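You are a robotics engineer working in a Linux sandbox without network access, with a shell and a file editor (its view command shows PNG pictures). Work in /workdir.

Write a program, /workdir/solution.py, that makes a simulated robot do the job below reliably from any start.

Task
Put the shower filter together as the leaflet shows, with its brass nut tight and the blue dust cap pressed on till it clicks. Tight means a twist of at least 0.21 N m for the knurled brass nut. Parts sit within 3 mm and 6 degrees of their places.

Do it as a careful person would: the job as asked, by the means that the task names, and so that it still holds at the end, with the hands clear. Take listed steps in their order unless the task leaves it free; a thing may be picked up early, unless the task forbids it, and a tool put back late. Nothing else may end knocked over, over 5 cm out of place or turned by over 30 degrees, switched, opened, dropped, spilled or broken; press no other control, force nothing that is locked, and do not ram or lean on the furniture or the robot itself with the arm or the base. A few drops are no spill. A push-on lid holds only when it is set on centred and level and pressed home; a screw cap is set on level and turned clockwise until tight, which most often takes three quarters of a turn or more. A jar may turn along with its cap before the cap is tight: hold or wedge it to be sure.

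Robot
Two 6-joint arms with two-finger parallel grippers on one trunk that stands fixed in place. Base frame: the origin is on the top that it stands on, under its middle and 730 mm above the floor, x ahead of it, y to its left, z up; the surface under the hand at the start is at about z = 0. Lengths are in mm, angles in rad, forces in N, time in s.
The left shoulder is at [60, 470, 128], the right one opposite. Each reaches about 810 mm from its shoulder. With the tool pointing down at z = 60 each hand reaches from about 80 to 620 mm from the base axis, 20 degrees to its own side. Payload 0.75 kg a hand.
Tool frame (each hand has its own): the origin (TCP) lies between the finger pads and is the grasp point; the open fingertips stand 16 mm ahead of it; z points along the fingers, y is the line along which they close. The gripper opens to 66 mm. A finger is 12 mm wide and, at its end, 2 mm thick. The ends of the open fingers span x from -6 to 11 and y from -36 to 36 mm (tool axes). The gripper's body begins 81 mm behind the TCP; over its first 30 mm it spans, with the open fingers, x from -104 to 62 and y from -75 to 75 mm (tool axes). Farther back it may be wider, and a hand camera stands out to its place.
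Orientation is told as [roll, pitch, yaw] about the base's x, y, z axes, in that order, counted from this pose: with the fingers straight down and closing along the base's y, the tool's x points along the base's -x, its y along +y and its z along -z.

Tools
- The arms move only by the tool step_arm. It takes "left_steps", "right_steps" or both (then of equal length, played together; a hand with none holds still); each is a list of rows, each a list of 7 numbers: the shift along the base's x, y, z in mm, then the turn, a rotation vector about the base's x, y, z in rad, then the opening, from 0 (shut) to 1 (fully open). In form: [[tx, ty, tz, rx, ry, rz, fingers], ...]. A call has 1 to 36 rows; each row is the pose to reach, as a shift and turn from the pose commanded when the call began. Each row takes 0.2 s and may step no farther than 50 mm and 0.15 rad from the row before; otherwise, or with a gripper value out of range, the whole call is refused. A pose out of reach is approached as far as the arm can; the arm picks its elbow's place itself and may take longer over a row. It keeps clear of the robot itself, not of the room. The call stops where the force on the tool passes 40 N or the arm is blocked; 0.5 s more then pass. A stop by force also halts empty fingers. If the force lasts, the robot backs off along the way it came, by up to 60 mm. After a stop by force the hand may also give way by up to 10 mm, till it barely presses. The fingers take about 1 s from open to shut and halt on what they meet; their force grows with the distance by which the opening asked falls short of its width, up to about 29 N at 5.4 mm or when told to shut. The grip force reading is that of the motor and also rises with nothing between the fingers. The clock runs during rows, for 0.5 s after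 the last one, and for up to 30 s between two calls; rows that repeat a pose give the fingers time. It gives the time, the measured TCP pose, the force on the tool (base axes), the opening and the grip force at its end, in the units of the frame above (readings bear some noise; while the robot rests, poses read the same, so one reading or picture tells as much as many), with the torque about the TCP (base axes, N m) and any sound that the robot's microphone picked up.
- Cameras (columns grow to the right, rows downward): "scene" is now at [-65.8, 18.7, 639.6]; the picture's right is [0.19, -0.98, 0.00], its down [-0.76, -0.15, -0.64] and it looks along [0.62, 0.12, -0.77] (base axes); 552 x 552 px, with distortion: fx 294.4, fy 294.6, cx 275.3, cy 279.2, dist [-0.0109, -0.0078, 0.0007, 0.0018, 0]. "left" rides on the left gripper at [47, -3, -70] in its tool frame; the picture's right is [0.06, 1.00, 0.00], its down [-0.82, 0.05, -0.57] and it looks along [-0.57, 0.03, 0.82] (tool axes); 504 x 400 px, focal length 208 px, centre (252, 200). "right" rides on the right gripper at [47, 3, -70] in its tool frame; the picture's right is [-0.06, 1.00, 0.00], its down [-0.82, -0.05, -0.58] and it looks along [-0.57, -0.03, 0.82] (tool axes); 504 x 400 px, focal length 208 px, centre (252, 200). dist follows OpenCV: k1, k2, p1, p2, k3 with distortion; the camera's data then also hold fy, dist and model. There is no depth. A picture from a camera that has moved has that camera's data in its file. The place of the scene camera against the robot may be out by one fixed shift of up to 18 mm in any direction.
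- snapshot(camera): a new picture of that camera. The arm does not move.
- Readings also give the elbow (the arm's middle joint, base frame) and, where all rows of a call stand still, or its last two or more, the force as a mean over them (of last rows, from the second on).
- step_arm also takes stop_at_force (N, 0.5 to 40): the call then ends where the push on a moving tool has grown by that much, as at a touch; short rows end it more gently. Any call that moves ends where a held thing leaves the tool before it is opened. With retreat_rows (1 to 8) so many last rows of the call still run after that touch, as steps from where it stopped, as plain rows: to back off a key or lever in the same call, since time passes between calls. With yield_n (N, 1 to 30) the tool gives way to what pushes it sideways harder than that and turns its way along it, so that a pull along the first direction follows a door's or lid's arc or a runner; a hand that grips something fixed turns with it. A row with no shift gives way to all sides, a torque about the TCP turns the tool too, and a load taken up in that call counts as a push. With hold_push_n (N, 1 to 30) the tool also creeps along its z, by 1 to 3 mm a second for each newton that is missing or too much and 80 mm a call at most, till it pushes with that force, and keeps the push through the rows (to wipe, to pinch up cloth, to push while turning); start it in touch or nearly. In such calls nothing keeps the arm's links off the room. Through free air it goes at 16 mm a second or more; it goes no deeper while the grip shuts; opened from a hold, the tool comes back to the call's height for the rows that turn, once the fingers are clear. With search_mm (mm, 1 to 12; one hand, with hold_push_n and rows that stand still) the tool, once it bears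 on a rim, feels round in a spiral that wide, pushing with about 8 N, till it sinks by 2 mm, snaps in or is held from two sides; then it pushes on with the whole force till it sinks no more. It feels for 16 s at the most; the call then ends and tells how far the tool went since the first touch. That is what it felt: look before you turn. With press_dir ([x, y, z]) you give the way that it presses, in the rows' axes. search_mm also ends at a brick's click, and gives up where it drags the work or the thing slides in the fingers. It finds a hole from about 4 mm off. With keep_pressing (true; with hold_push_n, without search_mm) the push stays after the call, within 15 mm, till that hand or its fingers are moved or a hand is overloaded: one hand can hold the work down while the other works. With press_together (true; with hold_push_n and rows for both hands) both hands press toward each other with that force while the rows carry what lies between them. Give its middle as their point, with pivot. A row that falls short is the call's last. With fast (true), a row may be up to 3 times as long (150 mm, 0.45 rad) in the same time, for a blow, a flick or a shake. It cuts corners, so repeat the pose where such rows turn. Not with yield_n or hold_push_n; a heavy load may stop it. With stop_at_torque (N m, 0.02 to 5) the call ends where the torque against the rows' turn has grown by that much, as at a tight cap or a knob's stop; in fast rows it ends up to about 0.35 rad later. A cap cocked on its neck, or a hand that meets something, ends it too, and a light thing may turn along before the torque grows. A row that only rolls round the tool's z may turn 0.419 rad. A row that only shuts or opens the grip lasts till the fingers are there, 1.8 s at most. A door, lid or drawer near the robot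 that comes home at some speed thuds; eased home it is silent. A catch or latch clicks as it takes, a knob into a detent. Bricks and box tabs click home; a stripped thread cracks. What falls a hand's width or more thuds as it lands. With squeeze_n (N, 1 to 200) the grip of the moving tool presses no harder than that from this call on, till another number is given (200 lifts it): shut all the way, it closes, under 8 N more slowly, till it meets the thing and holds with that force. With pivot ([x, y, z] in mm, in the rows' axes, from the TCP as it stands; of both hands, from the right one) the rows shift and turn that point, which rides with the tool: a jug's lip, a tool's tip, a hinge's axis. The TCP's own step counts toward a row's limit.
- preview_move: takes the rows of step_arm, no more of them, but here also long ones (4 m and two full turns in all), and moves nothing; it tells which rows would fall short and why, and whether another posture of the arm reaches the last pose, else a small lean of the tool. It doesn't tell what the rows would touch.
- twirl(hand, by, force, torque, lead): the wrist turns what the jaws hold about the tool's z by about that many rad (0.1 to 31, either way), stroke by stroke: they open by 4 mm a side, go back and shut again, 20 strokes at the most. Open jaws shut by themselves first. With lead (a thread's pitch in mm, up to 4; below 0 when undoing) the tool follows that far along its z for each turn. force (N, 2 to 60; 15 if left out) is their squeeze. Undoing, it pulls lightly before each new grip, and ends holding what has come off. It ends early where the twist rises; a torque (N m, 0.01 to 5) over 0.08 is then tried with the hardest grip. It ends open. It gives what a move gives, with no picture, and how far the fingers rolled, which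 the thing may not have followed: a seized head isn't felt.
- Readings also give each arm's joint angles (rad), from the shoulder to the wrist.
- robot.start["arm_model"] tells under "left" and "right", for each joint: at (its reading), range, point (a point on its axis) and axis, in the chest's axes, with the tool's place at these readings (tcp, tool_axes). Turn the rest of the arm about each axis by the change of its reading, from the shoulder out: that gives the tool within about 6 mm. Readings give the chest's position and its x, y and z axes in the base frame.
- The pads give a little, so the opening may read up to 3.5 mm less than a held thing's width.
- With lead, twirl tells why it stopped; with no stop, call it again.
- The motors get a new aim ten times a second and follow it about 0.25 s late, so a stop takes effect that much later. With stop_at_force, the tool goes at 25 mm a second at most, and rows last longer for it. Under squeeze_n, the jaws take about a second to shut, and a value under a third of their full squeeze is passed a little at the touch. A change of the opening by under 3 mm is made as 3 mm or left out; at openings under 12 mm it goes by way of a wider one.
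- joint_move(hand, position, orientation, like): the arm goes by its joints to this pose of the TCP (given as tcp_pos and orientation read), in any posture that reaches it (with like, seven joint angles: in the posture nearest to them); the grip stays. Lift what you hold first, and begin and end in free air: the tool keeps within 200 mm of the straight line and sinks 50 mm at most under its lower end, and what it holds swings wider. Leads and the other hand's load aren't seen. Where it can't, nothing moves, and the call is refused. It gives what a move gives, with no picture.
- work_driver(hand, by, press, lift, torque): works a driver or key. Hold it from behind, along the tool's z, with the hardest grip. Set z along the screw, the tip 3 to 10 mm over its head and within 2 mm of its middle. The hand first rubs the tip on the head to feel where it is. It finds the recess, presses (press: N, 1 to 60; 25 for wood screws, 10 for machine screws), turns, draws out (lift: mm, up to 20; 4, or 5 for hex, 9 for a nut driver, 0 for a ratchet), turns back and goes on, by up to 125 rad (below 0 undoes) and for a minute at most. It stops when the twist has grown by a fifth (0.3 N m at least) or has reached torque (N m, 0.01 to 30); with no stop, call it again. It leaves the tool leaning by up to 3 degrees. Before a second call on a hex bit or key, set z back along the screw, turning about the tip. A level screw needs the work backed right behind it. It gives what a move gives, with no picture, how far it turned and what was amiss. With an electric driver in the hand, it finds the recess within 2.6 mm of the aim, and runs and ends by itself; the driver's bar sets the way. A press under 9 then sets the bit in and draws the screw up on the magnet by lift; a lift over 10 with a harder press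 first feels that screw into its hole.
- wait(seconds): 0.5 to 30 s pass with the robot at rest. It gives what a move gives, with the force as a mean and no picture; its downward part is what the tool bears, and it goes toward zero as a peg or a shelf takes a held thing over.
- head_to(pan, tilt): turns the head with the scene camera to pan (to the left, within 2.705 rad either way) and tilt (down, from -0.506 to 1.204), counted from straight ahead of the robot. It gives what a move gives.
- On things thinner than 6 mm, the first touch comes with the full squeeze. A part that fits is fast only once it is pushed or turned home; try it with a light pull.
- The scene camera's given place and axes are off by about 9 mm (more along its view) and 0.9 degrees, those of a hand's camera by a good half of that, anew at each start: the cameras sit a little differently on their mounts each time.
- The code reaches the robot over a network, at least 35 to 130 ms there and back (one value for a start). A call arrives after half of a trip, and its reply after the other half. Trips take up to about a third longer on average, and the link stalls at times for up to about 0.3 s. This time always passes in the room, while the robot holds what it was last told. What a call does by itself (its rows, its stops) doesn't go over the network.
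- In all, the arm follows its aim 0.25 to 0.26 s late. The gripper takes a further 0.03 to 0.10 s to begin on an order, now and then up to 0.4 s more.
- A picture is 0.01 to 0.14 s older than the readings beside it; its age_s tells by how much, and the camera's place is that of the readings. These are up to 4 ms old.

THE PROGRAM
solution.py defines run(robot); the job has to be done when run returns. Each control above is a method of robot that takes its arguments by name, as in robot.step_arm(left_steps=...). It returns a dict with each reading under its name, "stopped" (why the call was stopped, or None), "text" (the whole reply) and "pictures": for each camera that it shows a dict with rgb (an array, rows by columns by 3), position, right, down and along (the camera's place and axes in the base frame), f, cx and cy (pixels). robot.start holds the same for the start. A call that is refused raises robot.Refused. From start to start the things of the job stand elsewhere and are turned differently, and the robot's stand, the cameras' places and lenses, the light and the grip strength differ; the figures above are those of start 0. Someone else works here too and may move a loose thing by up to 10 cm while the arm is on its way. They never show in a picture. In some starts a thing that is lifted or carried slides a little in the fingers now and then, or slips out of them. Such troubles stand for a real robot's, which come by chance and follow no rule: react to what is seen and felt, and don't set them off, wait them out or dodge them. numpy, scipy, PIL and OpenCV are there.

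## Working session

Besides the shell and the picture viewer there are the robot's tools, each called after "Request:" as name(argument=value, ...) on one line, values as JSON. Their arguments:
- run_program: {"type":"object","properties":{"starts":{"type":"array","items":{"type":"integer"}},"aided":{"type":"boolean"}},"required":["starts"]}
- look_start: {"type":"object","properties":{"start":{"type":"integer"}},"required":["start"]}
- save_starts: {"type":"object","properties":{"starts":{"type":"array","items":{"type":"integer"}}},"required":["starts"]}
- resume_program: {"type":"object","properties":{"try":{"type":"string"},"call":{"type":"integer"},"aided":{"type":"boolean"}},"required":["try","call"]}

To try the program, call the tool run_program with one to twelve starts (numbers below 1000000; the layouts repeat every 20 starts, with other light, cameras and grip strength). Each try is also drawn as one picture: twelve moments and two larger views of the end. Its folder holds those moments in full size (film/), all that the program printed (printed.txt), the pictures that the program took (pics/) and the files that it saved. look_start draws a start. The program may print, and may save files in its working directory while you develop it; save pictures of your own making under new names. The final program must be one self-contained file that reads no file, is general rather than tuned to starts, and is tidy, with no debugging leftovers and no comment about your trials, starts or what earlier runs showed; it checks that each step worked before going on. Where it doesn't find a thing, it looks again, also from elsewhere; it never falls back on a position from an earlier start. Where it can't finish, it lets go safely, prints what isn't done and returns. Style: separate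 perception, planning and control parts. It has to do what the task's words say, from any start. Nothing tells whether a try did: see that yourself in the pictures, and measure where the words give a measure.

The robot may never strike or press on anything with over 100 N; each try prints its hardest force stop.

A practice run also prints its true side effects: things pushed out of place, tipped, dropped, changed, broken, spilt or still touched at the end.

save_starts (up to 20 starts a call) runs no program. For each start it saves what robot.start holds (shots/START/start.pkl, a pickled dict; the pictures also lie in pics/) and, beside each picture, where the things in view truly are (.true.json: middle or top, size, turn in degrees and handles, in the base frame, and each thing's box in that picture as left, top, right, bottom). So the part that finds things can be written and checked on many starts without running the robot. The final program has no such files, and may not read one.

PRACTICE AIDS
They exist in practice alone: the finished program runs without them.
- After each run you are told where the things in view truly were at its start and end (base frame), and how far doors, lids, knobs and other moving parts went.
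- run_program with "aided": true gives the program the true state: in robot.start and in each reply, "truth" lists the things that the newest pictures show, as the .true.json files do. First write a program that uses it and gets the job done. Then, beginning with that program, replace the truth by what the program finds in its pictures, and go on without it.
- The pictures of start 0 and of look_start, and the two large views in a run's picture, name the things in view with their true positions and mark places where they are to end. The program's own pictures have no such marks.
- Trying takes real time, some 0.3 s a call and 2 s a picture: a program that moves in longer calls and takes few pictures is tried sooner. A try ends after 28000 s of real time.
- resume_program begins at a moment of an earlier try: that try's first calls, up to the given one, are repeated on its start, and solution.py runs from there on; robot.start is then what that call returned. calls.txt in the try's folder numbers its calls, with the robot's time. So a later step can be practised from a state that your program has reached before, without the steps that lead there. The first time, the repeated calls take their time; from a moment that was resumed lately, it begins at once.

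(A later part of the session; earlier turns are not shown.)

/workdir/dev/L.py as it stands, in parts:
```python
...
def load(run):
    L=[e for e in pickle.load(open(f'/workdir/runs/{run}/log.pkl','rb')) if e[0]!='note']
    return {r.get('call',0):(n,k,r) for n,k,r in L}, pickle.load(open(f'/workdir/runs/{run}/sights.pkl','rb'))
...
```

```bash
cd /workdir; cat src/e_*.py
```

```text
# ----------------------------------------------------------------------------------------
# Planning
# ----------------------------------------------------------------------------------------

PAD = np.array([2.5, 0.0, 11.0])        # the spot of the finger pads that is set on a part's axis
TIP = np.array([3.0, 0.0, 16.0])        # the middle of the shut fingers' end
TIP_CORNER = np.array([7.5, 0.0, 15.0])  # the spot of a leaning finger that touches first
HOVER = 45.0                            # height above a grip from which the hand looks and comes down
ENTRY = POST_HEIGHT + 14                # height of a part's underside when it is brought over the post
NUT_GRIP, NUT_GAP = 20.0, 42.0          # the TCP's height above the nut's underside, and the open gap round it
AZIMUTHS = np.arange(24) * np.pi / 12

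# Angles between the tool and a part's axis that are tried on a standing, a lying and an upended part.
UPRIGHT_LEANS = np.radians([0, 12, 22, 32, 44, -15, -32])
LYING_LEANS = np.radians([42, 50, 58, 90, -42, -50, -90])
UPENDED_LEANS = np.radians([132, -137])

SHOULDER_SOLIDS = Solid(75, -128, 40), Solid(105, -128, -105)
ARM_SOLIDS = [(2, np.eye(4), Solid(42, 0, 300)), (6, np.eye(4), Solid(36, -215, -105)),
              (6, np.eye(4), Solid(28, -105, -50, 75)), (6, pose_of(-70 * X), Solid(36, -135, -93, 24)),
              (6, pose_of(45 * X), Solid(18, -90, -58)), (6, np.eye(4), Solid(15, -50, 16, 50))]


def hand_points(gap):
    """Points on the hand, in the tool's frame, each with the room it needs: rows of x, y, z, room."""
    tips = np.array([(8, 0, 15), (-1, 0, 16.5), (8, 2.5, 14), (-1, 2.5, 15)])
    roots = np.array([(25, 7, -54), (-27, 7, -54), (25, 30, -50), (-27, 30, -50)])
    share = np.array([0, 0.1, 0.2, 0.35, 0.5, 0.75, 1])[:, None, None]
    finger = (tips + share * (roots - tips)).reshape(-1, 3) + gap / 2 * Y
    finger = np.c_[finger, 0.05 * (16.5 - finger[:, 2])]
    rail = box_corners((-18, 0, 18), np.linspace(-69, 69, 11), [-87], [10])
    mount = np.r_[box_corners([-98], (-16, 0, 16), (-103, -120), [10]),
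                  box_corners((-80, -62, -44), (-16, 0, 16), [-112], [10])]
    camera = np.array([(50, 0, -75, 19), (34, 0, -86, 10)])
    return np.r_[finger, finger * [1, -1, 1, 1], rail, mount, camera]


def without_tips(points):
    return points[points[:, 2] < -5]


def part_points(shape, pose):
    """Points on a part at that pose, in the form of hand_points."""
    body = shape.solids[0]
    heights = np.linspace(0, shape.height, int(shape.height / 20) + 2)
    rings = [body.ring(14, scale, 0, np.full(14, z)) for z in heights for scale in (1, 0.5)[:1 + (z == 0)]]
    points = place(pose, np.concatenate(rings + [np.zeros((1, 3))]))
    return np.c_[points, np.zeros(len(points))]


def leaning(point, lean, spot):
    """The tool with that spot of it at the point; a positive lean dips the camera's side."""
    return pose_of(point, -lean * Y) @ TOOL_DOWN @ pose_of(-spot)


def spun(pose, angles):
    """The pose turned about its own z by these angles, counted from where its y is level."""
    return pose @ turned(Z, np.arctan2(pose[2, 1], pose[2, 0]) + angles)


def open_gap(shape):
    return min(FULL_GAP, 2 * shape.radius + 16)


def grip_options(shape, pose):
    """The leans, and the heights on the part from best to worst, at which it may be gripped."""
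    deepest = min(shape.height - 5, 14)
    if pose[2, 2] > 0.7:
        return UPRIGHT_LEANS, shape.height - np.arange(deepest, -1, -1.5)
    if pose[2, 2] > -0.7:
        return LYING_LEANS, np.array([max(shape.height / 2, shape.height - 30)])
    return UPENDED_LEANS, np.arange(min(deepest, shape.height / 2), 2, -1.5)


@dataclass
class Pick:
    """A way to take a part: the hand, the part's frame, and the tool's pose in that frame."""
    side: str
    frame: np.ndarray
    grip: np.ndarray
    cost: float

    @property
    def tool(self):
        return self.frame @ self.grip

    def adjust(self, shape, pose):
        """Follows the part to a newly seen pose; tells whether that differed only a little."""
        frames = np.concatenate([spun(end, np.radians(np.arange(360))) for end in shape.ends(pose)])
        frame = frames[(frames * self.frame)[:, :3, :3].sum((1, 2)).argmax()]
        change, self.frame = motion_between(self.frame @ shape.middle, frame @ shape.middle), frame
        return length(change[:3]) < 9 and length(change[3:]) < 0.2


class Planner:
    """Chooses grips, viewpoints and routes that the arms reach and that touch nothing."""

    def __init__(self, world):
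        self.world = world

    # Room

    def obstacles(self, side, ignore, drops):
        """(inverse pose, solid or shape, extra room) for everything that the arm must miss."""
        world, other = self.world, other_side(side)
        found = [(np.eye(4), HEAD_POST, 5)]
        found += [(pose, solid, 5) for pose in world.shoulders.values() for solid in SHOULDER_SOLIDS]
        if other not in ignore:
            links = world.links_at(other, world.joints(other))
            found += [(shifted(links[link] @ pose, -drop * Z), solid, 0)
                      for link, pose, solid in ARM_SOLIDS for drop in drops]
        for name in world.located - {*ignore, world.held[side]}:
            room = 10 if name == LEAFLET else 0 if name in world.studied else 12
            found.append((world.pose(name), SHAPES[name], room))
        return [(inverse(pose), solid, room) for pose, solid, room in found]

    def clearance(self, side, joints, points, ignore=(), drops=(0,)):
        """Least free room round hand and forearm at each row of joint angles; negative: a clash.

        The other arm counts as if lowered by each of the drops.
        """
        links = self.world.links_at(side, joints)
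        spots = np.concatenate([place(links[6], points[:, :3]), place(links[6], np.outer([-140, -170, -200], Z)),
                                place(links[2], np.outer([0, 80, 150, 200, 250], Z))], -2)
        room = np.r_[points[:, 3], np.full(8, 42.0)]
        least = (spots[..., 2] - room).min(-1)
        for back, solid, extra in self.obstacles(side, ignore, drops):
            near = solid.distance(place(back, spots[..., ::6, :])).min(-1) < 120
            if near.any():
                free = (solid.distance(place(back, spots[near])) - room).min(-1) - extra
                least[near] = np.minimum(least[near], free)
        return least

    def hand(self, side, gap=None):
        """The hand's points with what it holds, at the given or the present opening."""
        world, name = self.world, self.world.held[side]
        points = hand_points(world.gaps[side] if gap is None else gap)
        return np.r_[points, part_points(SHAPES[name], world.belief.values[name])] if name else points

    def strain(self, side, tools, points, lifts=(0,), least=1.2, ignore=()):
        """Cost of having the tool at each pose and at these lifts above it; infinite if it can't.

        The other arm is taken to be out of the way by then.
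        """
        cost = np.zeros(len(tools))
        for lift in lifts:
            left = np.flatnonzero(np.isfinite(cost))
            joints = self.world.joints_at(side, shifted(tools[left], lift * Z))
            room = joint_room(joints)
            free = np.full(len(left), -99.0)
            free[room > 0] = self.clearance(side, joints[room > 0], points, [*ignore, *SIDES])
            posture = (0.12 * abs(joints[:, 3]) + 0.05 * abs(joints[:, 5]) + 2 * np.clip(0.3 - room, 0, 1)
                       + 0.08 * np.clip(least + 3 + min(lift / 4, 5) - free, 0, 8))
            cost[left] = np.where(free >= least, np.maximum(cost[left], posture), np.inf)
        return cost

    # Taking and placing

    def picks(self, name, pose):
        """The best pick for each hand and lean that has one, the cheapest first."""
        shape, found = SHAPES[name], []
        points = hand_points(open_gap(shape))
        for end in shape.ends(pose):
            if shape.two_ended and end[2, 2] < -0.7:
                continue
            frames, (leans, heights) = spun(end, AZIMUTHS), grip_options(shape, end)
            for side, lean in itertools.product(SIDES, leans):
                grips = leaning(np.outer(heights, Z), lean, PAD)
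                tools = frames[None] @ grips[:, None]
                roll = abs(tools[..., 2, 1])
                sound = (tools[..., 2, 2] < -0.6) & (roll < (0.55 if abs(end[2, 2]) > 0.7 else 0.2))
                cost = np.full(sound.shape, np.inf)
                cost[sound] = self.strain(side, tools[sound], points, (0, HOVER / 2, HOVER), ignore=[name])
                cost += 0.6 * np.linspace(0, 1, len(heights))[:, None] + 0.5 * roll + 0.7 * abs(lean)
                height, azimuth = np.unravel_index(cost.argmin(), cost.shape)
                if np.isfinite(cost.min()):
                    found.append(Pick(side, frames[azimuth], grips[height], cost.min()))
        return sorted(found, key=lambda pick: pick.cost)

    def seating(self, name, side, grip):
        """The best turn of the part on the post for that grip, as its pose at the seat, and the cost."""
        shape, seat = SHAPES[name], SEATS[name]
        frames = self.world.pose(BASE) @ pose_of(seat * Z) @ turned(Z, AZIMUTHS)
        if grip[2, 2] > -0.5:
            return frames[0], np.inf
        lifts = np.linspace(ENTRY - seat, max(0, POST_HEIGHT - seat - shape.height - 50), 4)
        points = hand_points(open_gap(shape))
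        cost = self.strain(side, frames @ grip, points, lifts, -1.5, [name, *self.world.stack])
        return frames[cost.argmin()], cost.min()

    def release_height(self, name, side, frame):
        """How low the hand can bring the held part before the post gets in its way."""
        world, heights = self.world, np.arange(SEATS[name], POST_HEIGHT, 3)[::-1]
        tools = shifted(world.on_post(frame, 0), np.outer(heights, Z)) @ inverse(world.belief.values[name])
        points = without_tips(hand_points(open_gap(SHAPES[name])))
        free = np.isfinite(self.strain(side, tools, points, least=2, ignore=world.stack))
        return heights[max(np.cumprod(free).sum() - 1, 0)]

    def direct(self, name, pose):
        """The best pick from which the same hand can put the part on the post, or None."""
        best, least = None, np.inf
        for pick in self.picks(name, pose):
            if pick.cost < least:
                cost = pick.cost + self.seating(name, pick.side, pick.grip)[1]
                best, least = (pick, cost) if cost < least else (best, least)
        return best

    def resting_places(self, name, side, grip):
        """Free places where the hand can set the part down, standing if the grip allows; best first."""
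        world, shape = self.world, SHAPES[name]
        rests = [np.eye(4), *(pose_of(shape.radius * Z, np.pi / 2 * way) @ inverse(shape.middle) for way in (Y, -Y))]
        rest = rests[0] if grip[2, 2] < -0.6 else min(rests[1:], key=lambda rest: (rest @ grip)[2, 2])
        spots, width = box_corners(np.arange(120, 460, 30), np.arange(-420, 421, 30), [0]), max(shape.radius, shape.height / 2)
        outside = np.array([world.nearest_step(spot)[0] for spot in spots])
        spots[outside < 0, 2] = BOARD_HEIGHT
        free = abs(outside) > width + 15
        for other in world.located - {name, *BOARDS}:
            free &= SHAPES[other].distance(place(inverse(world.pose(other)), spots + 10 * Z)) > width + 50
        poses = (pose_of(spots[free])[:, None] @ turned(Z, AZIMUTHS[::2]) @ rest).reshape(-1, 4, 4)
        poses = poses[RANDOM.permutation(len(poses))[:600]]
        cost = self.strain(side, poses @ grip, hand_points(open_gap(shape)), (0, HOVER), 0.5, [name])
        cost += 0.002 * length(poses[:, :3, 3] - world.centre(BASE))
        return poses[cost.argsort()[:np.isfinite(cost).sum()]]

    def relay(self, name, side, grip):
        """A resting place from which a new grip takes the part on to the post, or None."""
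        return next((pose for pose in self.resting_places(name, side, grip)[:12] if self.direct(name, pose)), None)

    def resting_place(self, name, side):
        """Where to set the held part down: for a new grip if that can be, else anywhere free."""
        grip = self.world.grip(name)
        for pose in (self.relay(name, side, grip), *self.resting_places(name, side, grip)[:1]):
            if pose is not None:
                return pose
        raise Trouble(f"there is no place to set the {name} down")

    def allows(self, name, pick):
        """Whether the pick is still clear of everything."""
        points = hand_points(open_gap(SHAPES[name]))
        return np.isfinite(self.strain(pick.side, pick.tool[None], points, (0, HOVER / 2), -1.5, [name])[0])

    def pick(self, name):
        """How to take the part: straight to the post if that can be, else by way of the table."""
        pose = self.world.pose(name)
        detours = (pick for pick in self.picks(name, pose)[:6] if self.relay(name, pick.side, pick.grip) is not None)
        pick = self.direct(name, pose) or next(detours, None)
        if not pick:
            raise Trouble(f"neither hand can take the {name} where it is")
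        return pick

    # Work on the stack; these poses are in the base's frame

    def holding(self, side):
        """The tool's pose and opening with both fingertips on the base's plate."""
        along_edge = [(30 * -X, skew, 58) for skew in (0, -0.12, 0.12, -0.22, 0.22)]
        on_corner = [(np.array([-31, -31, 0]), np.pi / 4 + skew, 12) for skew in (0, -0.3, 0.3, -0.55, 0.55)]
        options = []
        for rank, (spot, skew, gap) in enumerate(along_edge + on_corner):
            leans = np.array([0.87, 0.8, 0.93])
            tools = (turned(Z, np.arange(4) * np.pi / 2)[:, None] @ pose_of(spot + PLATE_HEIGHT * Z, skew * Z)
                     @ np.array([leaning(0 * Z, lean, TIP_CORNER) for lean in leans])).reshape(-1, 4, 4)
            cost = self.strain(side, self.world.pose(BASE) @ tools, without_tips(hand_points(gap)), (0, 15, 30))
            cost += np.tile(4 * abs(leans - leans[0]), 4) + 0.12 * rank
            options.append((cost.min(), tools[cost.argmin()], gap))
        return self.cheapest(options, "hold the base")

    def turning(self):
        """The hand that best stands upright over the nut."""
        tools = self.world.pose(BASE) @ pose_of((SEATS[NUT] + NUT_GRIP) * Z) @ turned(Z, AZIMUTHS) @ TOOL_DOWN
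        points = without_tips(hand_points(NUT_GAP))
        options = [(self.strain(side, tools, points, (0, 12)).min(), side) for side in SIDES]
        return self.cheapest(options, "stand over the nut")[0]

    def stroke(self, side):
        """The widest range through which the wrist can roll while it holds the nut."""
        rolls, free = np.linspace(-2.3, 2.3, 47), True
        for height in (SEATS[NUT], NUT_TIGHT_HEIGHT):
            joints = self.world.joints_at(side, self.world.pose(BASE) @ pose_of((height + NUT_GRIP) * Z) @ TOOL_DOWN)
            postures = np.c_[np.tile(joints[:5], (len(rolls), 1)), rolls]
            free &= self.clearance(side, postures, without_tips(hand_points(NUT_GAP))) > 3
        stretch = max(np.split(rolls[free], np.flatnonzero(np.diff(np.flatnonzero(free)) > 1) + 1), key=len)
        if len(stretch) < 8:
            raise Trouble("the wrist has no room to turn the nut")
        return stretch[0], stretch[-1]

    def pressing(self):
        """The hand, and its pose with the shut fingertips on the cap."""
        top, options = (SEATS[CAP] + SHAPES[CAP].height) * Z, []
        for side, lean in itertools.product(SIDES, (0, 0.15, 0.3, 0.45)):
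            tools = turned(Z, AZIMUTHS) @ leaning(top, lean, TIP)
            cost = self.strain(side, self.world.pose(BASE) @ tools, without_tips(hand_points(0)), (0, 20)) + lean
            options.append((cost.min(), side, tools[cost.argmin()]))
        return self.cheapest(options, "press on the cap")

    @staticmethod
    def cheapest(options, purpose):
        cost, *choice = min(options, key=lambda option: option[0])
        if not np.isfinite(cost):
            raise Trouble(f"no hand can {purpose}")
        return choice

    # Looking and getting about

    def viewpoint(self, side, point, distance):
        """A pose of the tool, not far from the present one, from which the camera sees the point; or None."""
        tools = np.concatenate([
            pose_of(point) @ turned(Z, AZIMUTHS) @ leaning(0 * Z, lean, np.array([15, 0, away]))
            for lean in (0, 0.2, 0.4, 0.6) for away in (distance, distance + 40, distance + 90)])
        cost = self.strain(side, tools, self.hand(side, FULL_GAP), least=15)
        cost += 0.006 * length(tools[:, :3, 3] - point) + 0.5 * (1 + tools[:, 2, 2])
        cost += 0.1 * np.nan_to_num(abs(self.world.joints_at(side, tools) - self.world.joints(side))).sum(1)
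        return tools[cost.argmin()] if np.isfinite(cost.min()) else None

    def lookout(self, side):
        """Joint angles from which the camera sees the whole post from aside; or None.

        There the hand and its line of sight stay clear of the other arm, even if that goes down.
        """
        point = self.world.centre(BASE) + 90 * Z
        tools = np.concatenate([
            pose_of(point) @ turned(Z, AZIMUTHS) @ leaning(0 * Z, lean, np.array([-25, 0, away]))
            for lean in (0.3, 0.5, 0.7, 0.9) for away in (130, 160, 200, 250)])
        joints, points = self.world.joints_at(side, tools), self.hand(side, FULL_GAP)
        cost = self.strain(side, tools, points, least=15)
        cost += 0.006 * length(tools[:, :3, 3] - point) + 2 * abs(tools[:, 2, 2] + 0.7)
        cost += np.minimum(np.nan_to_num(abs(joints - self.world.joints(side))).max(1), 0.4)
        able, sight = np.isfinite(cost), [(0, 0, 40, 0), (-10, 0, 70, 0)]
        cost[able] += np.where(self.clearance(side, joints[able], np.r_[points, sight], (), (0, 60, 130)) > 20, 0, np.inf)
        return joints[cost.argmin()] if np.isfinite(cost.min()) else None

    def detours(self, side, joints):
        """Postures above, behind and nearer to the shoulder than the given one."""
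        tool = self.world.links_at(side, joints)[-1]
        home = unit((self.world.shoulders[side] - tool)[:3, 3] * [1, 1, 0])
        shifts = [lift * Z + back * home for lift in (0, 30, 70, 130, 200) for back in (0, 60, 140)]
        shifts += [-back * tool[:3, 2] for back in (40, 100)]
        postures = self.world.joints_at(side, shifted(tool, shifts))
        return postures[joint_room(postures) > -0.05]

    def route(self, side, goal):
        """Waypoints in joint angles from the arm's place to the goal, clear of everything."""
        if not joint_room(goal) > -0.15:
            raise Trouble(f"the {side} arm can't reach its goal")
        ends, points = np.array([self.world.joints(side), goal]), self.hand(side)
        end_room = self.clearance(side, ends, points)
        end_spots = self.world.links_at(side, ends)[-1][:, :3, 3]

        def free(path):
            spots = self.world.links_at(side, path)[-1][:, None, :3, 3]
            needed = (end_room - 1.5 + 0.15 * length(spots - end_spots)).min(1)
            return self.clearance(side, path, points) >= np.minimum(needed, 18)

        vias = np.concatenate([self.detours(side, joints) for joints in (*ends, self.parking(side))])
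        stops = np.r_[ends, vias[free(vias)]]
        spans, proven = length(stops[:, None] - stops) + 0.1, set()
        while True:
            onward, route = dijkstra(spans, indices=1, return_predecessors=True)[1], [0]
            while route[-1] != 1:
                route.append(onward[route[-1]])
                if route[-1] < 0:
                    raise Blocked(f"the {side} arm has no clear way")
            for leg in set(itertools.pairwise(route)) - proven:
                first, second = stops[list(leg)]
                if not free(np.linspace(first, second, int(abs(second - first).sum() / 0.06) + 3)).all():
                    spans[leg] = spans[leg[::-1]] = np.inf
                    break
                proven.add(leg)
            else:
                return stops[route[1:]]

    def clear_above(self, side):
        """The tool's pose straight above, where the hand and its load are off the post or the table."""
        world, tool = self.world, self.world.tool(side)
        points = place(tool, self.hand(side)[:, :3])
        near_post = BASE in world.located and length((tool - world.pose(BASE))[:2, 3]) < 22 + 60 * (tool[2, 3] > 120)
        lifts = np.arange(max((ENTRY + 2 if near_post else HOVER) - points[:, 2].min(), 0), -3, -3)
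        tools = shifted(tool, np.outer(lifts, Z))
        return tools[np.argmax(joint_room(world.joints_at(side, tools)) > -0.05)]

    def parking(self, side):
        """Joint angles at which the arm is out of the other's way and out of the head's view."""
        return joints_for(shifted(TOOL_DOWN, [230, np.sign(self.world.shoulders[side][1, 3]) * 15, 120]))
```

```bash
cd /workdir; cat src/g_*.py src/h_*.py; cat dev/devrun.py dev/rec.py dev/L.py dev/resume.py dev/tr.sh build.sh
```

```text
# ----------------------------------------------------------------------------------------
# The job
# ----------------------------------------------------------------------------------------

ATTEMPTS = 8
HEAD_POSES = (0.0, 0.95), (0.6, 0.9), (-0.6, 0.9)
SWEEP = np.array([(320, 130, 0), (320, 400, 0), (170, 200, 0), (480, 250, 0)])
BASE_PUSH, NUT_SQUEEZE, CAP_PUSHES = 15, 24, (12, 17, 22, 26, 30)

# Twists in N m: where the nut begins to bite, what will do if the pads slip, and what is aimed at.
# The last two leave room for the wrist's friction above the 0.21 N m that count as tight.
BITING, ENOUGH, FIRM = 0.17, 0.28, 0.34


class Rig:
    """The two arms with their cameras: gets about, and finds things."""

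    def __init__(self, robot):
        self.robot, self.world = robot, World(robot)
        self.planner = Planner(self.world)
        self.arms = {side: Arm(robot, self.world, side) for side in SIDES}

    def go(self, side, joints):
        if not abs(joints - self.world.joints(side)).max() < 0.03:
            self.arms[side].travel(self.planner.route(side, joints))

    def reach(self, side, tool):
        """Brings the tool to that pose, with the other arm out of the way."""
        self.park(other_side(side))
        self.go(side, self.world.joints_at(side, tool))

    def parked(self, side):
        return abs(self.world.joints(side) - self.planner.parking(side)).max() < 0.1

    def park(self, *sides):
        for side in itertools.filterfalse(self.parked, sides):
            try:
                self.go(side, self.planner.parking(side))
            except Blocked:
                for first in (other_side(side), side):
                    self.go(first, self.planner.parking(first))

    def rise(self, side):
        tool = self.planner.clear_above(side)
        if tool[2, 3] > self.world.tool(side)[2, 3] + 2:
            self.arms[side].line(tool, 12)

    def look(self, side, anew=None, slack=None):
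        return self.world.snapshot(side).review(anew, slack)

    def confirm(self, sides, *names):
        """Looks with these hands; raises Trouble unless the base and the parts are about where they were."""
        before = self.world.pose(BASE)
        seen = set().union(*map(self.look, sides))
        if not seen & {BASE, *self.world.stack}:
            self.world.studied.discard(BASE)
            raise Trouble("the base doesn't show where it should be")
        for name in names:
            if name not in seen:
                raise Trouble(f"the {name} doesn't show where it should be")
        change = motion_between(before, self.world.pose(BASE))
        if length(change[:3]) > 20 or length(change[3:]) > 0.35:
            raise Trouble("the base has been moved")

    def view(self, side, point, distance):
        """Points the hand's camera at that point; tells whether it could."""
        tool = self.planner.viewpoint(side, point, distance)
        if tool is not None:
            self.reach(side, tool)
        return tool is not None

    def watch(self, side):
        """Points the hand's camera at the post from aside; tells whether it could."""
        joints = self.planner.lookout(side)
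        if joints is None:
            return False
        if not self.world.held[side] and self.world.gaps[side] < 55:
            self.arms[side].grip(FULL_GAP)
        try:
            self.go(side, joints)
        except Blocked:
            return False
        return True

    def study(self, name, side):
        """Looks at a thing from close by; tells whether it was made out."""
        if name == BASE:
            self.park(other_side(side))
            return self.watch(side) and BASE in self.look(side)
        return self.view(side, self.world.centre(name), 150) and name in self.look(side, anew=name)

    def sightings(self, name):
        """Looks for a thing from ever new places, and yields each time that it seems to show."""
        if name in self.world.located:
            yield
        for pan, tilt in HEAD_POSES:
            self.park(*SIDES)
            self.world.turn_head(pan, tilt)
            if self.world.snapshot("scene").find(name):
                yield
        for side, spot in itertools.product(SIDES, SWEEP):
            spot = spot * [1, np.sign(self.world.shoulders[side][1, 3]), 1]
            if self.view(side, spot, 200) and self.world.snapshot(side).find(name):
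                yield

    def locate(self, name):
        """Makes sure that a hand's camera has made the thing out."""
        if name in self.world.studied:
            return
        for _ in self.sightings(name):
            if any(self.study(name, side) for side in self.world.sides_near(name)):
                return
            self.world.lose(name)
        raise Trouble(f"the {name} is nowhere to be seen")

    def survey(self):
        """Finds all things with the head's camera, then lets the hands' cameras look closer."""
        world = self.world
        for side in SIDES:
            Sight(world, side, self.robot.start["pictures"][side]).set_camera()
            self.arms[side].travel([self.planner.parking(side)])
        sight = world.snapshot("scene")
        for name in SHAPES:
            sight.find(name)
        self.locate(BASE)
        for side in world.sides_near(BASE):
            if side != world.sides_near(BASE)[0]:
                self.study(BASE, side)
            for name in SEATS:
                if name in world.located - world.studied and world.sides_near(name)[0] == side:
                    self.study(name, side)

    def withdraw(self):
        """Lets go of all that isn't carried and lifts the hands clear, the higher one first."""
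        for side in sorted(SIDES, key=lambda side: -self.world.tool(side)[2, 3]):
            if not self.arms[side].opening and not self.world.held[side]:
                self.arms[side].grip(min(self.world.gaps[side] + 14, FULL_GAP))
            self.rise(side)


class Job(Rig):
    """The assembly. Each step checks its outcome and raises Trouble if that is amiss."""

    def __init__(self, robot):
        super().__init__(robot)
        self.steps = [(f"put the {name} on", partial(self.mount, name)) for name in SEATS]
        self.steps.insert(-1, ("tighten the nut", self.tighten))
        self.steps = [("find the parts", self.survey), *self.steps, ("press the cap home", self.press_cap)]

    def run(self):
        """Works through the steps; those that are left in the list are not done."""
        while self.steps:
            self.persist(self.steps[0][1])
            del self.steps[0]

    def persist(self, step):
        for attempt in range(ATTEMPTS):
            try:
                if attempt:
                    self.withdraw()
                return step()
            except Trouble:
                if attempt == ATTEMPTS - 1:
                    raise

    def stand_clear(self):
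        """Sets down what is still carried and takes both arms away from the work."""
        for side, name in self.world.held.items():
            if name:
                self.set_down(name, side, self.planner.resting_place(name, side))
        self.withdraw()
        self.park(*SIDES)

    # Taking and placing

    def fetch(self, name):
        """Takes the part from the table; returns the hand that has it."""
        world, shape = self.world, SHAPES[name]
        self.locate(name)
        pick = self.planner.pick(name)
        side, arm = pick.side, self.arms[pick.side]
        arm.grip(open_gap(shape))
        self.reach(side, shifted(pick.tool, HOVER * Z))
        for lift, how in ((18, dict(anew=name)), (0, dict(slack={name: SHOVED}))):
            if name not in self.look(side, **how):
                world.studied.discard(name)
                raise Trouble(f"the {name} doesn't show where it was")
            if not pick.adjust(shape, world.pose(name)) or not self.planner.allows(name, pick):
                raise Trouble(f"the {name} lies otherwise than it seemed")
            arm.line(shifted(pick.tool, lift * Z), 6)
            arm.settle(shifted(pick.tool, lift * Z), tolerance=(1, 0.8, 0.8 + lift / 15, 0.03, 0.03, 0.06))
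        arm.grip(0)
        if not shape.fills(world.gaps[side]):
            raise Trouble(f"the fingers missed the {name}")
        world.take(name, side, pick.frame)
        arm.line(shifted(arm.tool, HOVER * Z))
        self.look(side)
        return side

    def set_down(self, name, side, pose):
        world, arm = self.world, self.arms[side]
        self.reach(side, shifted(pose, HOVER * Z) @ world.grip(name))
        self.look(side)
        arm.line(shifted(pose, 7 * Z) @ world.grip(name), 6)
        arm.settle(shifted(pose, Z), inverse(world.grip(name)), (2, 2, 0.7, 0.03, 0.03, 0.1))
        world.release(side)
        arm.grip(open_gap(SHAPES[name]))
        arm.line(shifted(arm.tool, HOVER * Z))
        self.look(side, anew=name)

    def mount(self, name):
        """Brings the part from wherever it is to its seat on the base."""
        world = self.world
        self.locate(BASE)
        if not world.holder(name) and name in world.at_post:
            return self.check_seat(name, world.sides_near(BASE))
        for _ in range(3):
            side = world.holder(name) or self.fetch(name)
            frame, cost = self.planner.seating(name, side, world.grip(name))
            if np.isfinite(cost):
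                self.thread(name, side, frame)
                return self.check_seat(name, [other_side(side), side])
            self.set_down(name, side, self.planner.resting_place(name, side))
        raise Trouble(f"no grip takes the {name} to the post")

    def align(self, name, eyes, frame, height):
        """Lowers the held part to that height and centres it on the post's axis by sight."""
        world, arm = self.world, self.arms[self.world.holder(name)]
        arm.line(world.on_post(frame, height) @ world.grip(name), 5)
        for _ in range(4):
            arm.settle(world.on_post(frame, height), inverse(world.grip(name)))
            aimed = world.from_post(name)
            world.loosen(name, 0.2 * GRIPPED)
            self.confirm(eyes, name)
            if length(world.from_post(name)[:2]) < 0.6 or length((world.from_post(name) - aimed)[:2]) < 0.5:
                break
        arm.settle(world.on_post(frame, height), inverse(world.grip(name)))

    def thread(self, name, side, frame):
        """Slides the held part, turned like the frame, down the post and lets it go."""
        world, arm, other = self.world, self.arms[side], other_side(side)
        self.reach(side, world.on_post(frame, ENTRY) @ world.grip(name))
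        eyes = [side] + [other] * self.watch(other)
        self.confirm(eyes, name)
        for mouth in MOUTHS.get(name, [POST_HEIGHT]):
            self.align(name, eyes, frame, mouth + 3)
            arm.line(world.on_post(frame, max(mouth - 11, SEATS[name])) @ world.grip(name), 3, learn=False)
            world.loosen(name, 0.5 * GRIPPED)
            self.confirm(eyes)
            if world.from_post(name)[2] > mouth - 2 or length(world.from_post(name)[:2]) > 4:
                raise Trouble(f"the {name} doesn't slide on")
        height = self.planner.release_height(name, side, frame)
        if height < world.from_post(name)[2] - 1.5:
            arm.line(world.on_post(frame, height) @ world.grip(name), learn=False)
        world.release(side)
        arm.grip(open_gap(SHAPES[name]))
        self.rise(side)

    def check_seat(self, name, sides):
        """Looks with one hand after the other until the part is seen to sit on its seat."""
        world = self.world
        world.loosen(BASE, [2, 2, 0, 0, 0, 0.03])
        for side in sides:
            if (self.watch(side) and world.snapshot(side).find_on_post(name)
                    and world.from_post(name)[2] < SEATS[name] + 2.2):
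                return
            self.park(side)
        if name not in world.stack:
            world.at_post.discard(name)
        raise Trouble(f"the {name} doesn't sit on its seat")

    # The nut and the cap

    def hold_base(self, side):
        """Pins the base's plate to the table with the fingertips of that hand."""
        world, arm = self.world, self.arms[side]
        tool, gap = self.planner.holding(side)
        arm.grip(max(gap, NUT_GAP))
        self.reach(side, shifted(world.pose(BASE) @ tool, 25 * Z) @ pose_of(-25 * Z))
        self.confirm([side])
        arm.grip(gap)
        arm.line(shifted(world.pose(BASE) @ tool, 5 * Z), 6)
        arm.settle(shifted(world.pose(BASE) @ tool, 4 * Z), tolerance=(1.5, 1.5, 1.5, 0.03, 0.03, 0.02))
        arm.line(world.pose(BASE) @ tool, 2, learn=False)
        arm.press(BASE_PUSH, keep=True)

    def grip_nut(self, side):
        """Takes hold of the nut, upright over the post; returns how far it has yet to go down."""
        world, arm = self.world, self.arms[side]
        for _ in range(3):
            world.loosen(BASE, [1, 1, 0, 0, 0, 0.03])
            world.loosen(NUT, [0, 0, 2, 0, 0, 0])
            self.confirm([side], NUT)
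            height = max(world.from_post(NUT)[2], NUT_TIGHT_HEIGHT)
            goal = world.on_post(arm.tool @ TOOL_DOWN, height + NUT_GRIP) @ TOOL_DOWN
            if length((goal - arm.tool)[:3, 3]) < 6:
                break
            arm.line(goal, 4)
        arm.settle(goal, tolerance=(0.4, 0.4, 1, 0.01, 0.01, 1))
        arm.grip(0, NUT_SQUEEZE)
        if not SHAPES[NUT].fills(world.gaps[side]):
            raise Trouble("the fingers missed the nut")
        return height - NUT_TIGHT_HEIGHT

    def screw_down(self, side, first, last):
        """Turns the nut stroke by stroke, at the end in small steps, till it is tight; returns the twist."""
        arm, twists = self.arms[side], []
        for _ in range(int(14 * 2 * np.pi / (last - first))):
            way_left = self.grip_nut(side)
            count = int((last - first) / 0.25) + 1 if way_left < 2.2 or twists else 1
            for angle in np.linspace(first, last, count + 1)[1:]:
                arm.roll(angle)
                twists += [arm.twist] * (arm.twist > BITING)
                if way_left < 2.2 and max(twists, default=0) > (FIRM if len(twists) < 4 else ENOUGH):
                    return max(twists)
                if len(twists) > 12:
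                    raise Trouble(f"the nut stops {way_left:.0f} mm above its seat, at {max(twists):.2f} N m")
            arm.grip(NUT_GAP)
            arm.roll(first)
        raise Trouble("the nut doesn't get tight")

    def tighten(self):
        world = self.world
        self.locate(BASE)
        side = self.planner.turning()
        self.hold_base(other_side(side))
        first, last = self.planner.stroke(side)
        self.arms[side].grip(NUT_GAP)
        above = world.joints_at(side, world.pose(BASE) @ pose_of((SEATS[NUT] + NUT_GRIP + 12) * Z) @ TOOL_DOWN)
        self.go(side, np.r_[above[:5], first])
        twist = self.screw_down(side, first, last)
        print(f"The nut is tight: {twist:.2f} N m.")
        self.withdraw()
        self.park(side, other_side(side))

    def press_cap(self):
        world = self.world
        self.locate(BASE)
        side, tool = self.planner.pressing()
        arm = self.arms[side]
        if not self.clicked():
            arm.grip(NUT_GAP)
            self.reach(side, shifted(world.pose(BASE) @ tool, 18 * Z))
            self.confirm([side], CAP)
            arm.grip(0)
            arm.line(shifted(world.pose(BASE) @ tool, 5 * Z), 3)
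            arm.settle(shifted(world.pose(BASE) @ tool, 4 * Z), tolerance=(0.8, 0.8, 1, 0.03, 0.03, 1))
            arm.line(world.pose(BASE) @ tool, 2, learn=False)
            for force in CAP_PUSHES:
                if not self.clicked():
                    arm.press(force)
            arm.line(shifted(arm.tool, 30 * Z))
            arm.grip(NUT_GAP)
        if not self.clicked():
            raise Trouble("the cap doesn't click")
        self.check_seat(CAP, [side, other_side(side)])
        print("The cap has clicked home.")

    def clicked(self):
        return any(word in arm.sounds for arm in self.arms.values() for word in ("snap", "click"))


def run(robot):
    job = Job(robot)
    try:
        job.run()
    except Trouble as trouble:
        print(f"Gave up: {trouble}. Not done: {'; '.join(title for title, _ in job.steps)}.")
    try:
        job.persist(job.stand_clear)
    except Trouble as trouble:
        print(f"The hands are not clear: {trouble}.")

np.set_printoptions(precision=1, suppress=True, linewidth=200)
import functools as _ft, traceback as _tb, time as _tm
_LINES=[];_T=[];_M=[]
def _say(robot,*a):
    _LINES.append(f"[{robot.calls}] "+' '.join(str(x) for x in a))
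def _instrument(robot):
    init=Trouble.__init__
    def tinit(self,*a):
        init(self,*a); _say(robot,'TROUBLE',*a); _T.append(f'{robot.calls}:'+(str(a[0])[4:64] if a[0] not in _M else '"')); _M[:]=a
    Trouble.__init__=tinit
    def logged(name):
        f=getattr(Sight,name)
        def g(self,*a,**k):
            if getattr(self,'_in',0): return f(self,*a,**k)
            before=_zl.compress(_dump(self.world),1); self._in=1
            try: r=f(self,*a,**k)
            finally: self._in=0
            robot.sights.setdefault(robot.calls,[]).append((self.camera,name,a,k,r,before,_zl.compress(_dump(self.world),1)))
            return r
        setattr(Sight,name,g)
    for name in ('review','find','find_on_post'): logged(name)
    def wrap(cls,name,after=None,keep=False):
        f=getattr(cls,name)
        def g(self,*a,**k):
            if keep: robot.keep(f"{name}_{'_'.join(str(x).split()[-1 if x in (NUT,CAP,TOP,SLEEVE) else 0] for x in a if isinstance(x,str))}_{robot.calls}",self)
            _say(robot,'>',name,*[x for x in a if isinstance(x,(str,float))])
            r=f(self,*a,**k)
            if after: _say(robot,'  ',name,*after(self,r,*a))
            return r
        g.__name__=name; g.__qualname__=f.__qualname__
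        setattr(cls,name,g)
    D=np.array([1,1,1,57.3,57.3,57.3])
    wrap(Job,'mount',keep=True); wrap(Job,'tighten',keep=True); wrap(Job,'press_cap',keep=True)
    wrap(Job,'fetch',lambda j,r,n:(r,j.world.gaps[r],'lean',round(np.degrees(np.arccos(-j.world.grip(n)[2,2]))),'grip',j.world.grip(n)[:3,3]))
    wrap(Job,'thread',keep=True); wrap(Job,'set_down'); wrap(Job,'align',lambda j,r,n,e,f,h:(e,motion_between(j.world.on_post(f,h),j.world.pose(n))*D)); wrap(Job,'hold_base'); wrap(Rig,'study',lambda j,r,*a:(r,))
    wrap(Job,'check_seat',lambda j,r,n,s:(n,j.world.from_post(n)-SEATS[n]*Z))
    wrap(Job,'grip_nut',lambda j,r,s:(round(r,1),j.world.gaps[s],j.arms[s].reading[s+'_grasp_force']))
    wrap(Planner,'release_height',lambda p,r,n,*a:(round(r-SEATS[n]),'entered',p.world.from_post(n)))
    roll=Arm.roll
    def rl(self,a):
        roll(self,a)
        if not self.opening: _LINES[-1]+=f' {self.twist:.2f}'
    Arm.roll=rl
    press=Arm.press
    def pr(self,force,keep=False):
        press(self,force,keep); _say(robot,'   press',force,self.reading[self.side+'_force'],self.sounds)
    Arm.press=pr
_run=run
def _go(robot,body):
    _instrument(robot); t=_tm.process_time()
    try: body()
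    except Exception:
        _LINES.append(_tb.format_exc()); print(_tb.format_exc()[-600:])
    finally:
        last=[r for n,k,r in robot.log if r and 'time' in r][-1]
        print(*_T,'cpu',round(_tm.process_time()-t))
        open('trace.txt','w').write('\n'.join(_LINES)); robot.save()
def run(robot):
    robot=_Rec(robot)
    _go(robot,lambda:_run(robot))

# ---- development recorder ----
import pickle as _pk, io as _io, base64 as _b64, zlib as _zl
class _Rec:
    def __init__(self, robot):
        self._r = robot; self.Refused = robot.Refused; self.start = robot.start; self.calls = 0; self.states = {}; self.sights = {}
        self.log = [('start', {}, self._strip(robot.start))]
    def _strip(self, r):
        r = dict(r)
        r['pictures'] = {c: dict(p) for c, p in r.get('pictures', {}).items()}
        return r
    def __getattr__(self, name):
        if name.startswith('_'): raise AttributeError(name)
        f = getattr(self._r, name)
        def call(**kw):
            r = f(**kw)
            self.calls += 1
            self.log.append((name, kw, dict(self._strip(r), call=self.calls)))
            return r
        return call
    def note(self, *a):
        self.log.append(('note', a, None))
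    def keep(self, label, job):
        self.states[label] = (self.calls, _dump(job))
    def save(self):
        _pk.dump(self.log, open('log.pkl', 'wb'))
        _pk.dump(self.states, open('states.pkl', 'wb'))
        _pk.dump(self.sights, open('sights.pkl', 'wb'))
def _dump(job):
    class P(_pk.Pickler):
        def persistent_id(s, o):
            if isinstance(o, _Rec): return 'robot'
            if isinstance(o, dict) and 'stopped' in o and 'pictures' in o and o['pictures']: return 'reading'
            if isinstance(o, type) and globals().get(o.__name__) is o and o.__module__ == __name__: return 'class ' + o.__name__
    f = _io.BytesIO(); P(f, 4).dump(job); return f.getvalue()
def _load(data, robot):
    class U(_pk.Unpickler):
        def persistent_load(s, k): return robot if k == 'robot' else robot.start if k == 'reading' else globals()[k[6:]]
    return U(_io.BytesIO(data)).load()
# library: from L import *
import sys,pickle,zlib,numpy as np,cv2,functools
sys.path.insert(0,'/workdir'); import solution as S
from solution import *
from PIL import Image
np.set_printoptions(precision=2,suppress=True,linewidth=200)
@functools.lru_cache(3)
def load(run):
    L=[e for e in pickle.load(open(f'/workdir/runs/{run}/log.pkl','rb')) if e[0]!='note']
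    return {r.get('call',0):(n,k,r) for n,k,r in L}, pickle.load(open(f'/workdir/runs/{run}/sights.pkl','rb'))
class _R: start={}
def world(run,call,after=False,k=0):
    return S._load(zlib.decompress(load(run)[1][call][k][6 if after else 5]),_R)
def sight(run,call,after=False,k=0):
    (cam,pic),=load(run)[0][call][2]['pictures'].items()
    return Sight(world(run,call,after,k),cam,pic)
def redo(run,call,k=0):
    s=sight(run,call,k=k); _,name,a,kw,r,*_=load(run)[1][call][k]
    return s,getattr(s,name)(*a,**kw),r
def truth(run,call):
    return {t['name']:t for t in load(run)[0][call][2].get('truth',[])}
def draw(s,zoom=2,crop=None,names=None,size=None,overlay=True):
    v=s.view; im=cv2.resize(v.rgb,None,fx=zoom,fy=zoom,interpolation=cv2.INTER_CUBIC)
    for n in (names or s.world.located) if overlay else ():
        pose=s.from_base()@s.world.pose(n)
        if (pose@SHAPES[n].middle)[2,3]<20: continue
        pts,_=s.matcher(n).outline(pose)
        for p in v.project(place(pose,pts)) if len(pts) else ():
            cv2.circle(im,tuple(int(x) for x in np.rint((p+.5)*zoom-.5)),1 if zoom>2 else 0,(255,0,0) if n!=BASE else (0,255,0),-1)
    if crop is not None:
        c=v.project(place(s.from_base(),np.array(crop[0],float))[0]); h=crop[1]
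        im=cv2.getRectSubPix(im,(int(2*h*zoom),)*2,tuple(float(x) for x in c*zoom))
    if s.camera!='scene': im=im[::-1,::-1]
    return np.ascontiguousarray(im)
def show(ims,cols=2,out='/tmp/s.png'):
    h=max(i.shape[0] for i in ims);w=max(i.shape[1] for i in ims);cols=min(cols,len(ims))
    W=np.zeros((h*-(-len(ims)//cols),w*cols,3),np.uint8)
    for k,i in enumerate(ims): W[k//cols*h:k//cols*h+i.shape[0],k%cols*w:k%cols*w+i.shape[1]]=i
    Image.fromarray(W).save(out)
def steps(r,k0,k1,name=None):
    C,Sg=load(r);w=None
    for k in range(k0,k1):
        n,kw,rep=C[k]
        if n=='step_arm':
            s='left' if 'left_steps' in kw else 'right'
            if w: w.note(rep)
            print(k,s[0],len(kw[s+'_steps']),w.from_post(name).round(1) if w and name else rep[s+'_tcp_pos'],(np.delete(rep[s+'_joint angles'],2)*1e3).astype(int),np.rint(rep[s+'_force']).astype(int),rep['stopped'] or '')
        elif k in Sg:
            a=world(r,k);w=world(r,k,1)
            print(k,'look',kw['camera'][0],*([a.from_post(name).round(1),w.from_post(name).round(1),name in (Sg[k][0][4] or ()) if not isinstance(Sg[k][0][4],(bool,np.bool_)) else Sg[k][0][4]] if name else []),'B' if isinstance(Sg[k][0][4],set) and BASE in Sg[k][0][4] else '-')
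# usage: resume.py run label body.py  -> builds solution.py that loads the state and runs body(job, robot)
import sys,pickle,base64,zlib,glob
run,label,body=sys.argv[1:4]
st=pickle.load(open(f'/workdir/runs/{run}/states.pkl','rb'))
if label not in st: print({k:v[0] for k,v in st.items()});sys.exit()
calls,data=st[label]
s=''.join(open(f).read() for f in sorted(glob.glob('/workdir/src/[a-z]_*.py')))+open('/workdir/dev/rec.py').read()+open(body).read()
s+=f'''
np.set_printoptions(precision=1, suppress=True, linewidth=200)
_STATE={base64.b64encode(zlib.compress(data))!r}
def run(robot):
    robot=_Rec(robot);robot.calls={calls}
    try: body(_load(_zl.decompress(_b64.b64decode(_STATE)),robot),robot)
    finally: robot.save()
'''
open('/workdir/solution.py','w').write(s);print('resume',run,'call',calls)
#!/bin/sh
grep -v '> \(align\|study\|release\|check\|fetch\|thread\|grip_nut\)\|study True' /workdir/runs/$1/trace.txt | cut -c1-${2:-150}
#!/bin/sh
cd /workdir; cat src/[a-h]_*.py dev/rec.py ${1:-dev/devrun.py} > solution.py; python3 -c "import solution"
```

```bash
cd /workdir; ./build.sh; ls runs | tr '\n' ' '; cd dev; cat > q.py <<'E'
from L import *
C,Sg=load('022_start2')
print(C[54][2]['truth'])
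E
OMP_NUM_THREADS=1 python3 q.py; ./tr.sh 022_start0 130
```

```text
002_start0 003_start0 004_start1 004_start14 005_start15 005_start3 006_start10 006_start17 006_start18 006_start2 006_start4 006_start7 007_start9 008_start16 008_start9 009_start9 010_start9 011_start9 012_start9 013_start9 014_start9 015_start9 016_start9 017_start9 018_start9 019_start9 020_start0 020_start1 020_start3 021_start0 021_start1 021_start3 022_start0 022_start1 022_start2 022_start3 [{'name': 'filter base', 'centre': [322.0, 77.0, 83.0], 'size': [94.0, 88.0, 166.0], 'yaw': 100.0, 'tilt': 0, 'foot_top_z': [0.0, 166.0]}, {'name': 'sieve disc', 'centre': [322.0, 71.0, 174.0], 'size': [44.0, 44.0, 10.0], 'yaw': 144.0, 'tilt': 1, 'foot_top_z': [168.0, 180.0]}, {'name': 'white felt cartridge', 'centre': [269.0, 247.0, 20.0], 'size': [43.0, 43.0, 24.0], 'yaw': -36.0, 'tilt': 0, 'foot_top_z': [8.0, 32.0]}, {'name': 'black carbon cartridge', 'centre': [257.0, 342.0, 20.0], 'size': [43.0, 43.0, 24.0], 'yaw': -155.0, 'tilt': 0, 'foot_top_z': [8.0, 32.0]}, {'name': 'orange mineral cartridge', 'centre': [407.0, 234.0, 20.0], 'size': [43.0, 43.0, 24.0], 'yaw': 37.0, 'tilt': 0, 'foot_top_z': [8.0, 32.0]}, {'name': 'clear filter sleeve', 'centre': [391.0, -401.0, 27.0], 'size': [56.0, 56.0, 94.0], 'yaw': -174.0, 'tilt': 90, 'foot_top_z': [-5.0, 60.0]}, {'name': 'chrome filter top', 'centre': [249.0, -191.0, 18.0], 'size': [58.0, 58.0, 19.0], 'yaw': 9.0, 'tilt': 0, 'foot_top_z': [8.0, 27.0]}, {'name': 'knurled brass nut', 'centre': [363.0, -107.0, 6.0], 'size': [30.0, 29.0, 12.0], 'yaw': 163.0, 'tilt': 0, 'foot_top_z': [0.0, 12.0]}, {'name': 'blue dust cap', 'centre': [194.0, -271.0, 8.0], 'size': [20.0, 20.0, 15.0], 'yaw': -7.0, 'tilt': 0, 'foot_top_z': [0.0, 15.0]}, {'name': 'housing board', 'centre':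 [334.0, -250.0, 4.0], 'size': [190.0, 190.0, 8.0], 'yaw': -87.0, 'tilt': 0, 'foot_top_z': [0.0, 8.0]}, {'name': 'shower filter leaflet', 'centre': [616.0, 24.0, 133.0], 'size': [420.0, 193.0, 265.0], 'yaw': -91.0, 'tilt': 0, 'foot_top_z': [0.0, 265.0]}, {'name': 'cartridge board', 'centre': [332.0, 323.0, 4.0], 'size': [190.0, 190.0, 8.0], 'yaw': -87.0, 'tilt': 0, 'foot_top_z': [0.0, 8.0]}]
[22] > mount sieve disc
[35]    fetch left 42.5 lean 1 grip [ 2.3  0.1 18.1]
[42]    align ['left', 'right'] [-0.1 -0.2 -0.6  0.1 -0.5 -0.3]
[45]    release_height 36 entered [ -0.5  -0.9 154.5]
[50]    check_seat sieve disc [-0.1  0.2  0.7]
[50] > mount white cartridge
[62]    fetch left 41.7 lean 1 grip [ 3.   0.  20.6]
[71]    align ['left', 'right'] [ 0.3  0.2  0.4  0.2 -0.2  0.1]
[74]    release_height 24 entered [ -0.    1.  156.3]
[78]    check_seat white cartridge [-0.  -0.   0.1]
[78] > mount black cartridge
[89]    fetch left 41.8 lean 0 grip [ 2.1  0.1 20.9]
[98]    align ['left', 'right'] [-0.1  0.1 -0.5  0.3  0.7 -0.5]
[101]    release_height 0 entered [ -0.3  -1.  154.5]
[105]    check_seat black cartridge [ 0.3 -0.4 -0.8]
[105] > mount orange cartridge
[115]    fetch left 41.8 lean 2 grip [ 4.5  0.2 19.6]
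[127]    align ['left', 'right'] [ 0.2  0.  -0.2 -0.2  0.3 -0.3]
[130]    release_height 0 entered [ -1.1   0.7 155.7]
[134]    check_seat orange cartridge [ 0.4 -0.1  0.2]
[134] > mount clear sleeve
[139] TROUBLE the clear sleeve lies otherwise than it seemed
[139] > mount clear sleeve
[149]    fetch right 54.7 lean 44 grip [-4.9 -0.4 88.9]
[170]    align ['right', 'left'] [ 0.1  0.  -1.8  0.9 -0.3  1.9]
[180]    align ['right', 'left'] [ 0.1  0.2 -0.2 -0.1 -0.1  0.3]
[183] TROUBLE the clear sleeve doesn't slide on
[184] > mount clear sleeve
[201]    align ['right', 'left'] [-0.1 -0.2  1.1  0.4 -0.2  0.8]
[214]    align ['right', 'left'] [ 0.4  0.1 -0.9  0.2 -0.4  0.4]
[217]    release_height 0 entered [ 0.5 -0.7 36.4]
[221]    check_seat clear sleeve [ 0.9 -0.5  0.1]
[221] > mount chrome top
[239]    fetch left 57.0 lean 12 grip [ 0.   0.  18.7]
[249]    align ['left', 'right'] [ 0.1  0.1  0.7 -0.2 -0.2  0.4]
[252]    release_height 0 entered [ -0.2   0.2 156.1]
[256]    check_seat chrome top [ 0.1 -0.1 -0.3]
[256] > mount brass nut
[269]    fetch left 29.1 lean 1 grip [ 2.3  0.2 19.7]
[284]    align ['left', 'right'] [ 0.   0.2  0.1 -0.7 -0.7  0.4]
[287]    release_height 0 entered [ -0.8  -0.5 154.1]
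[291]    check_seat brass nut [-0.1  0.1  0. ]
[291] > tighten
[291] > hold_base right
[302]    press 15 [-1.2, -3.8, 17.5] 
[312]    grip_nut 8.9 28.9 22.5 0.04
[320]    grip_nut 8.0 29.1 21.2 0.04
[332]    grip_nut 6.8 28.1 22.9 0.04
[341]    grip_nut 5.4 28.9 21.8 0.04
[349]    grip_nut 4.3 29.1 21.2 0.03
[361]    grip_nut 3.1 28.2 21.8 0.02
[370]    grip_nut 1.7 28.7 22.2 0.08 0.11 0.12 0.07 0.05 0.10 0.00 0.03 0.05 0.09 0.10 0.07 0.07 0.04 0.08 0.08 0.05 0.03 0.07
[396]    grip_nut 0.8 29.1 22.1 0.07 0.09 0.05 0.10 0.10 0.04 0.05 0.07 0.06 0.07 0.07 0.05 0.05 0.04 0.10 0.02 0.08 0.08 0.11
[421]    grip_nut 0.0 29.1 21.8 0.08 0.05 0.11 0.04 0.07 0.08 0.05 0.10 0.10 0.24 0.39
[438] > mount blue cap
[451]    fetch right 18.5 lean 33 grip [-5.8 -0.1 22.7]
[465]    align ['right', 'left'] [ 0.   0.2 -1.   0.   0.2 -0.7]
[468]    release_height 0 entered [  0.8  -0.7 161.6]
[473]    check_seat blue cap [0.  0.  0.1]
[473] > press_cap
[485]    press 12 [3.1, -3.7, 18.7] 
[486]    press 17 [1.4, -2.3, 21.9] 
[487]    press 22 [2.1, -2.4, 27.0] snap
[492]    check_seat blue cap [-0.1  0.1 -0.7]
```

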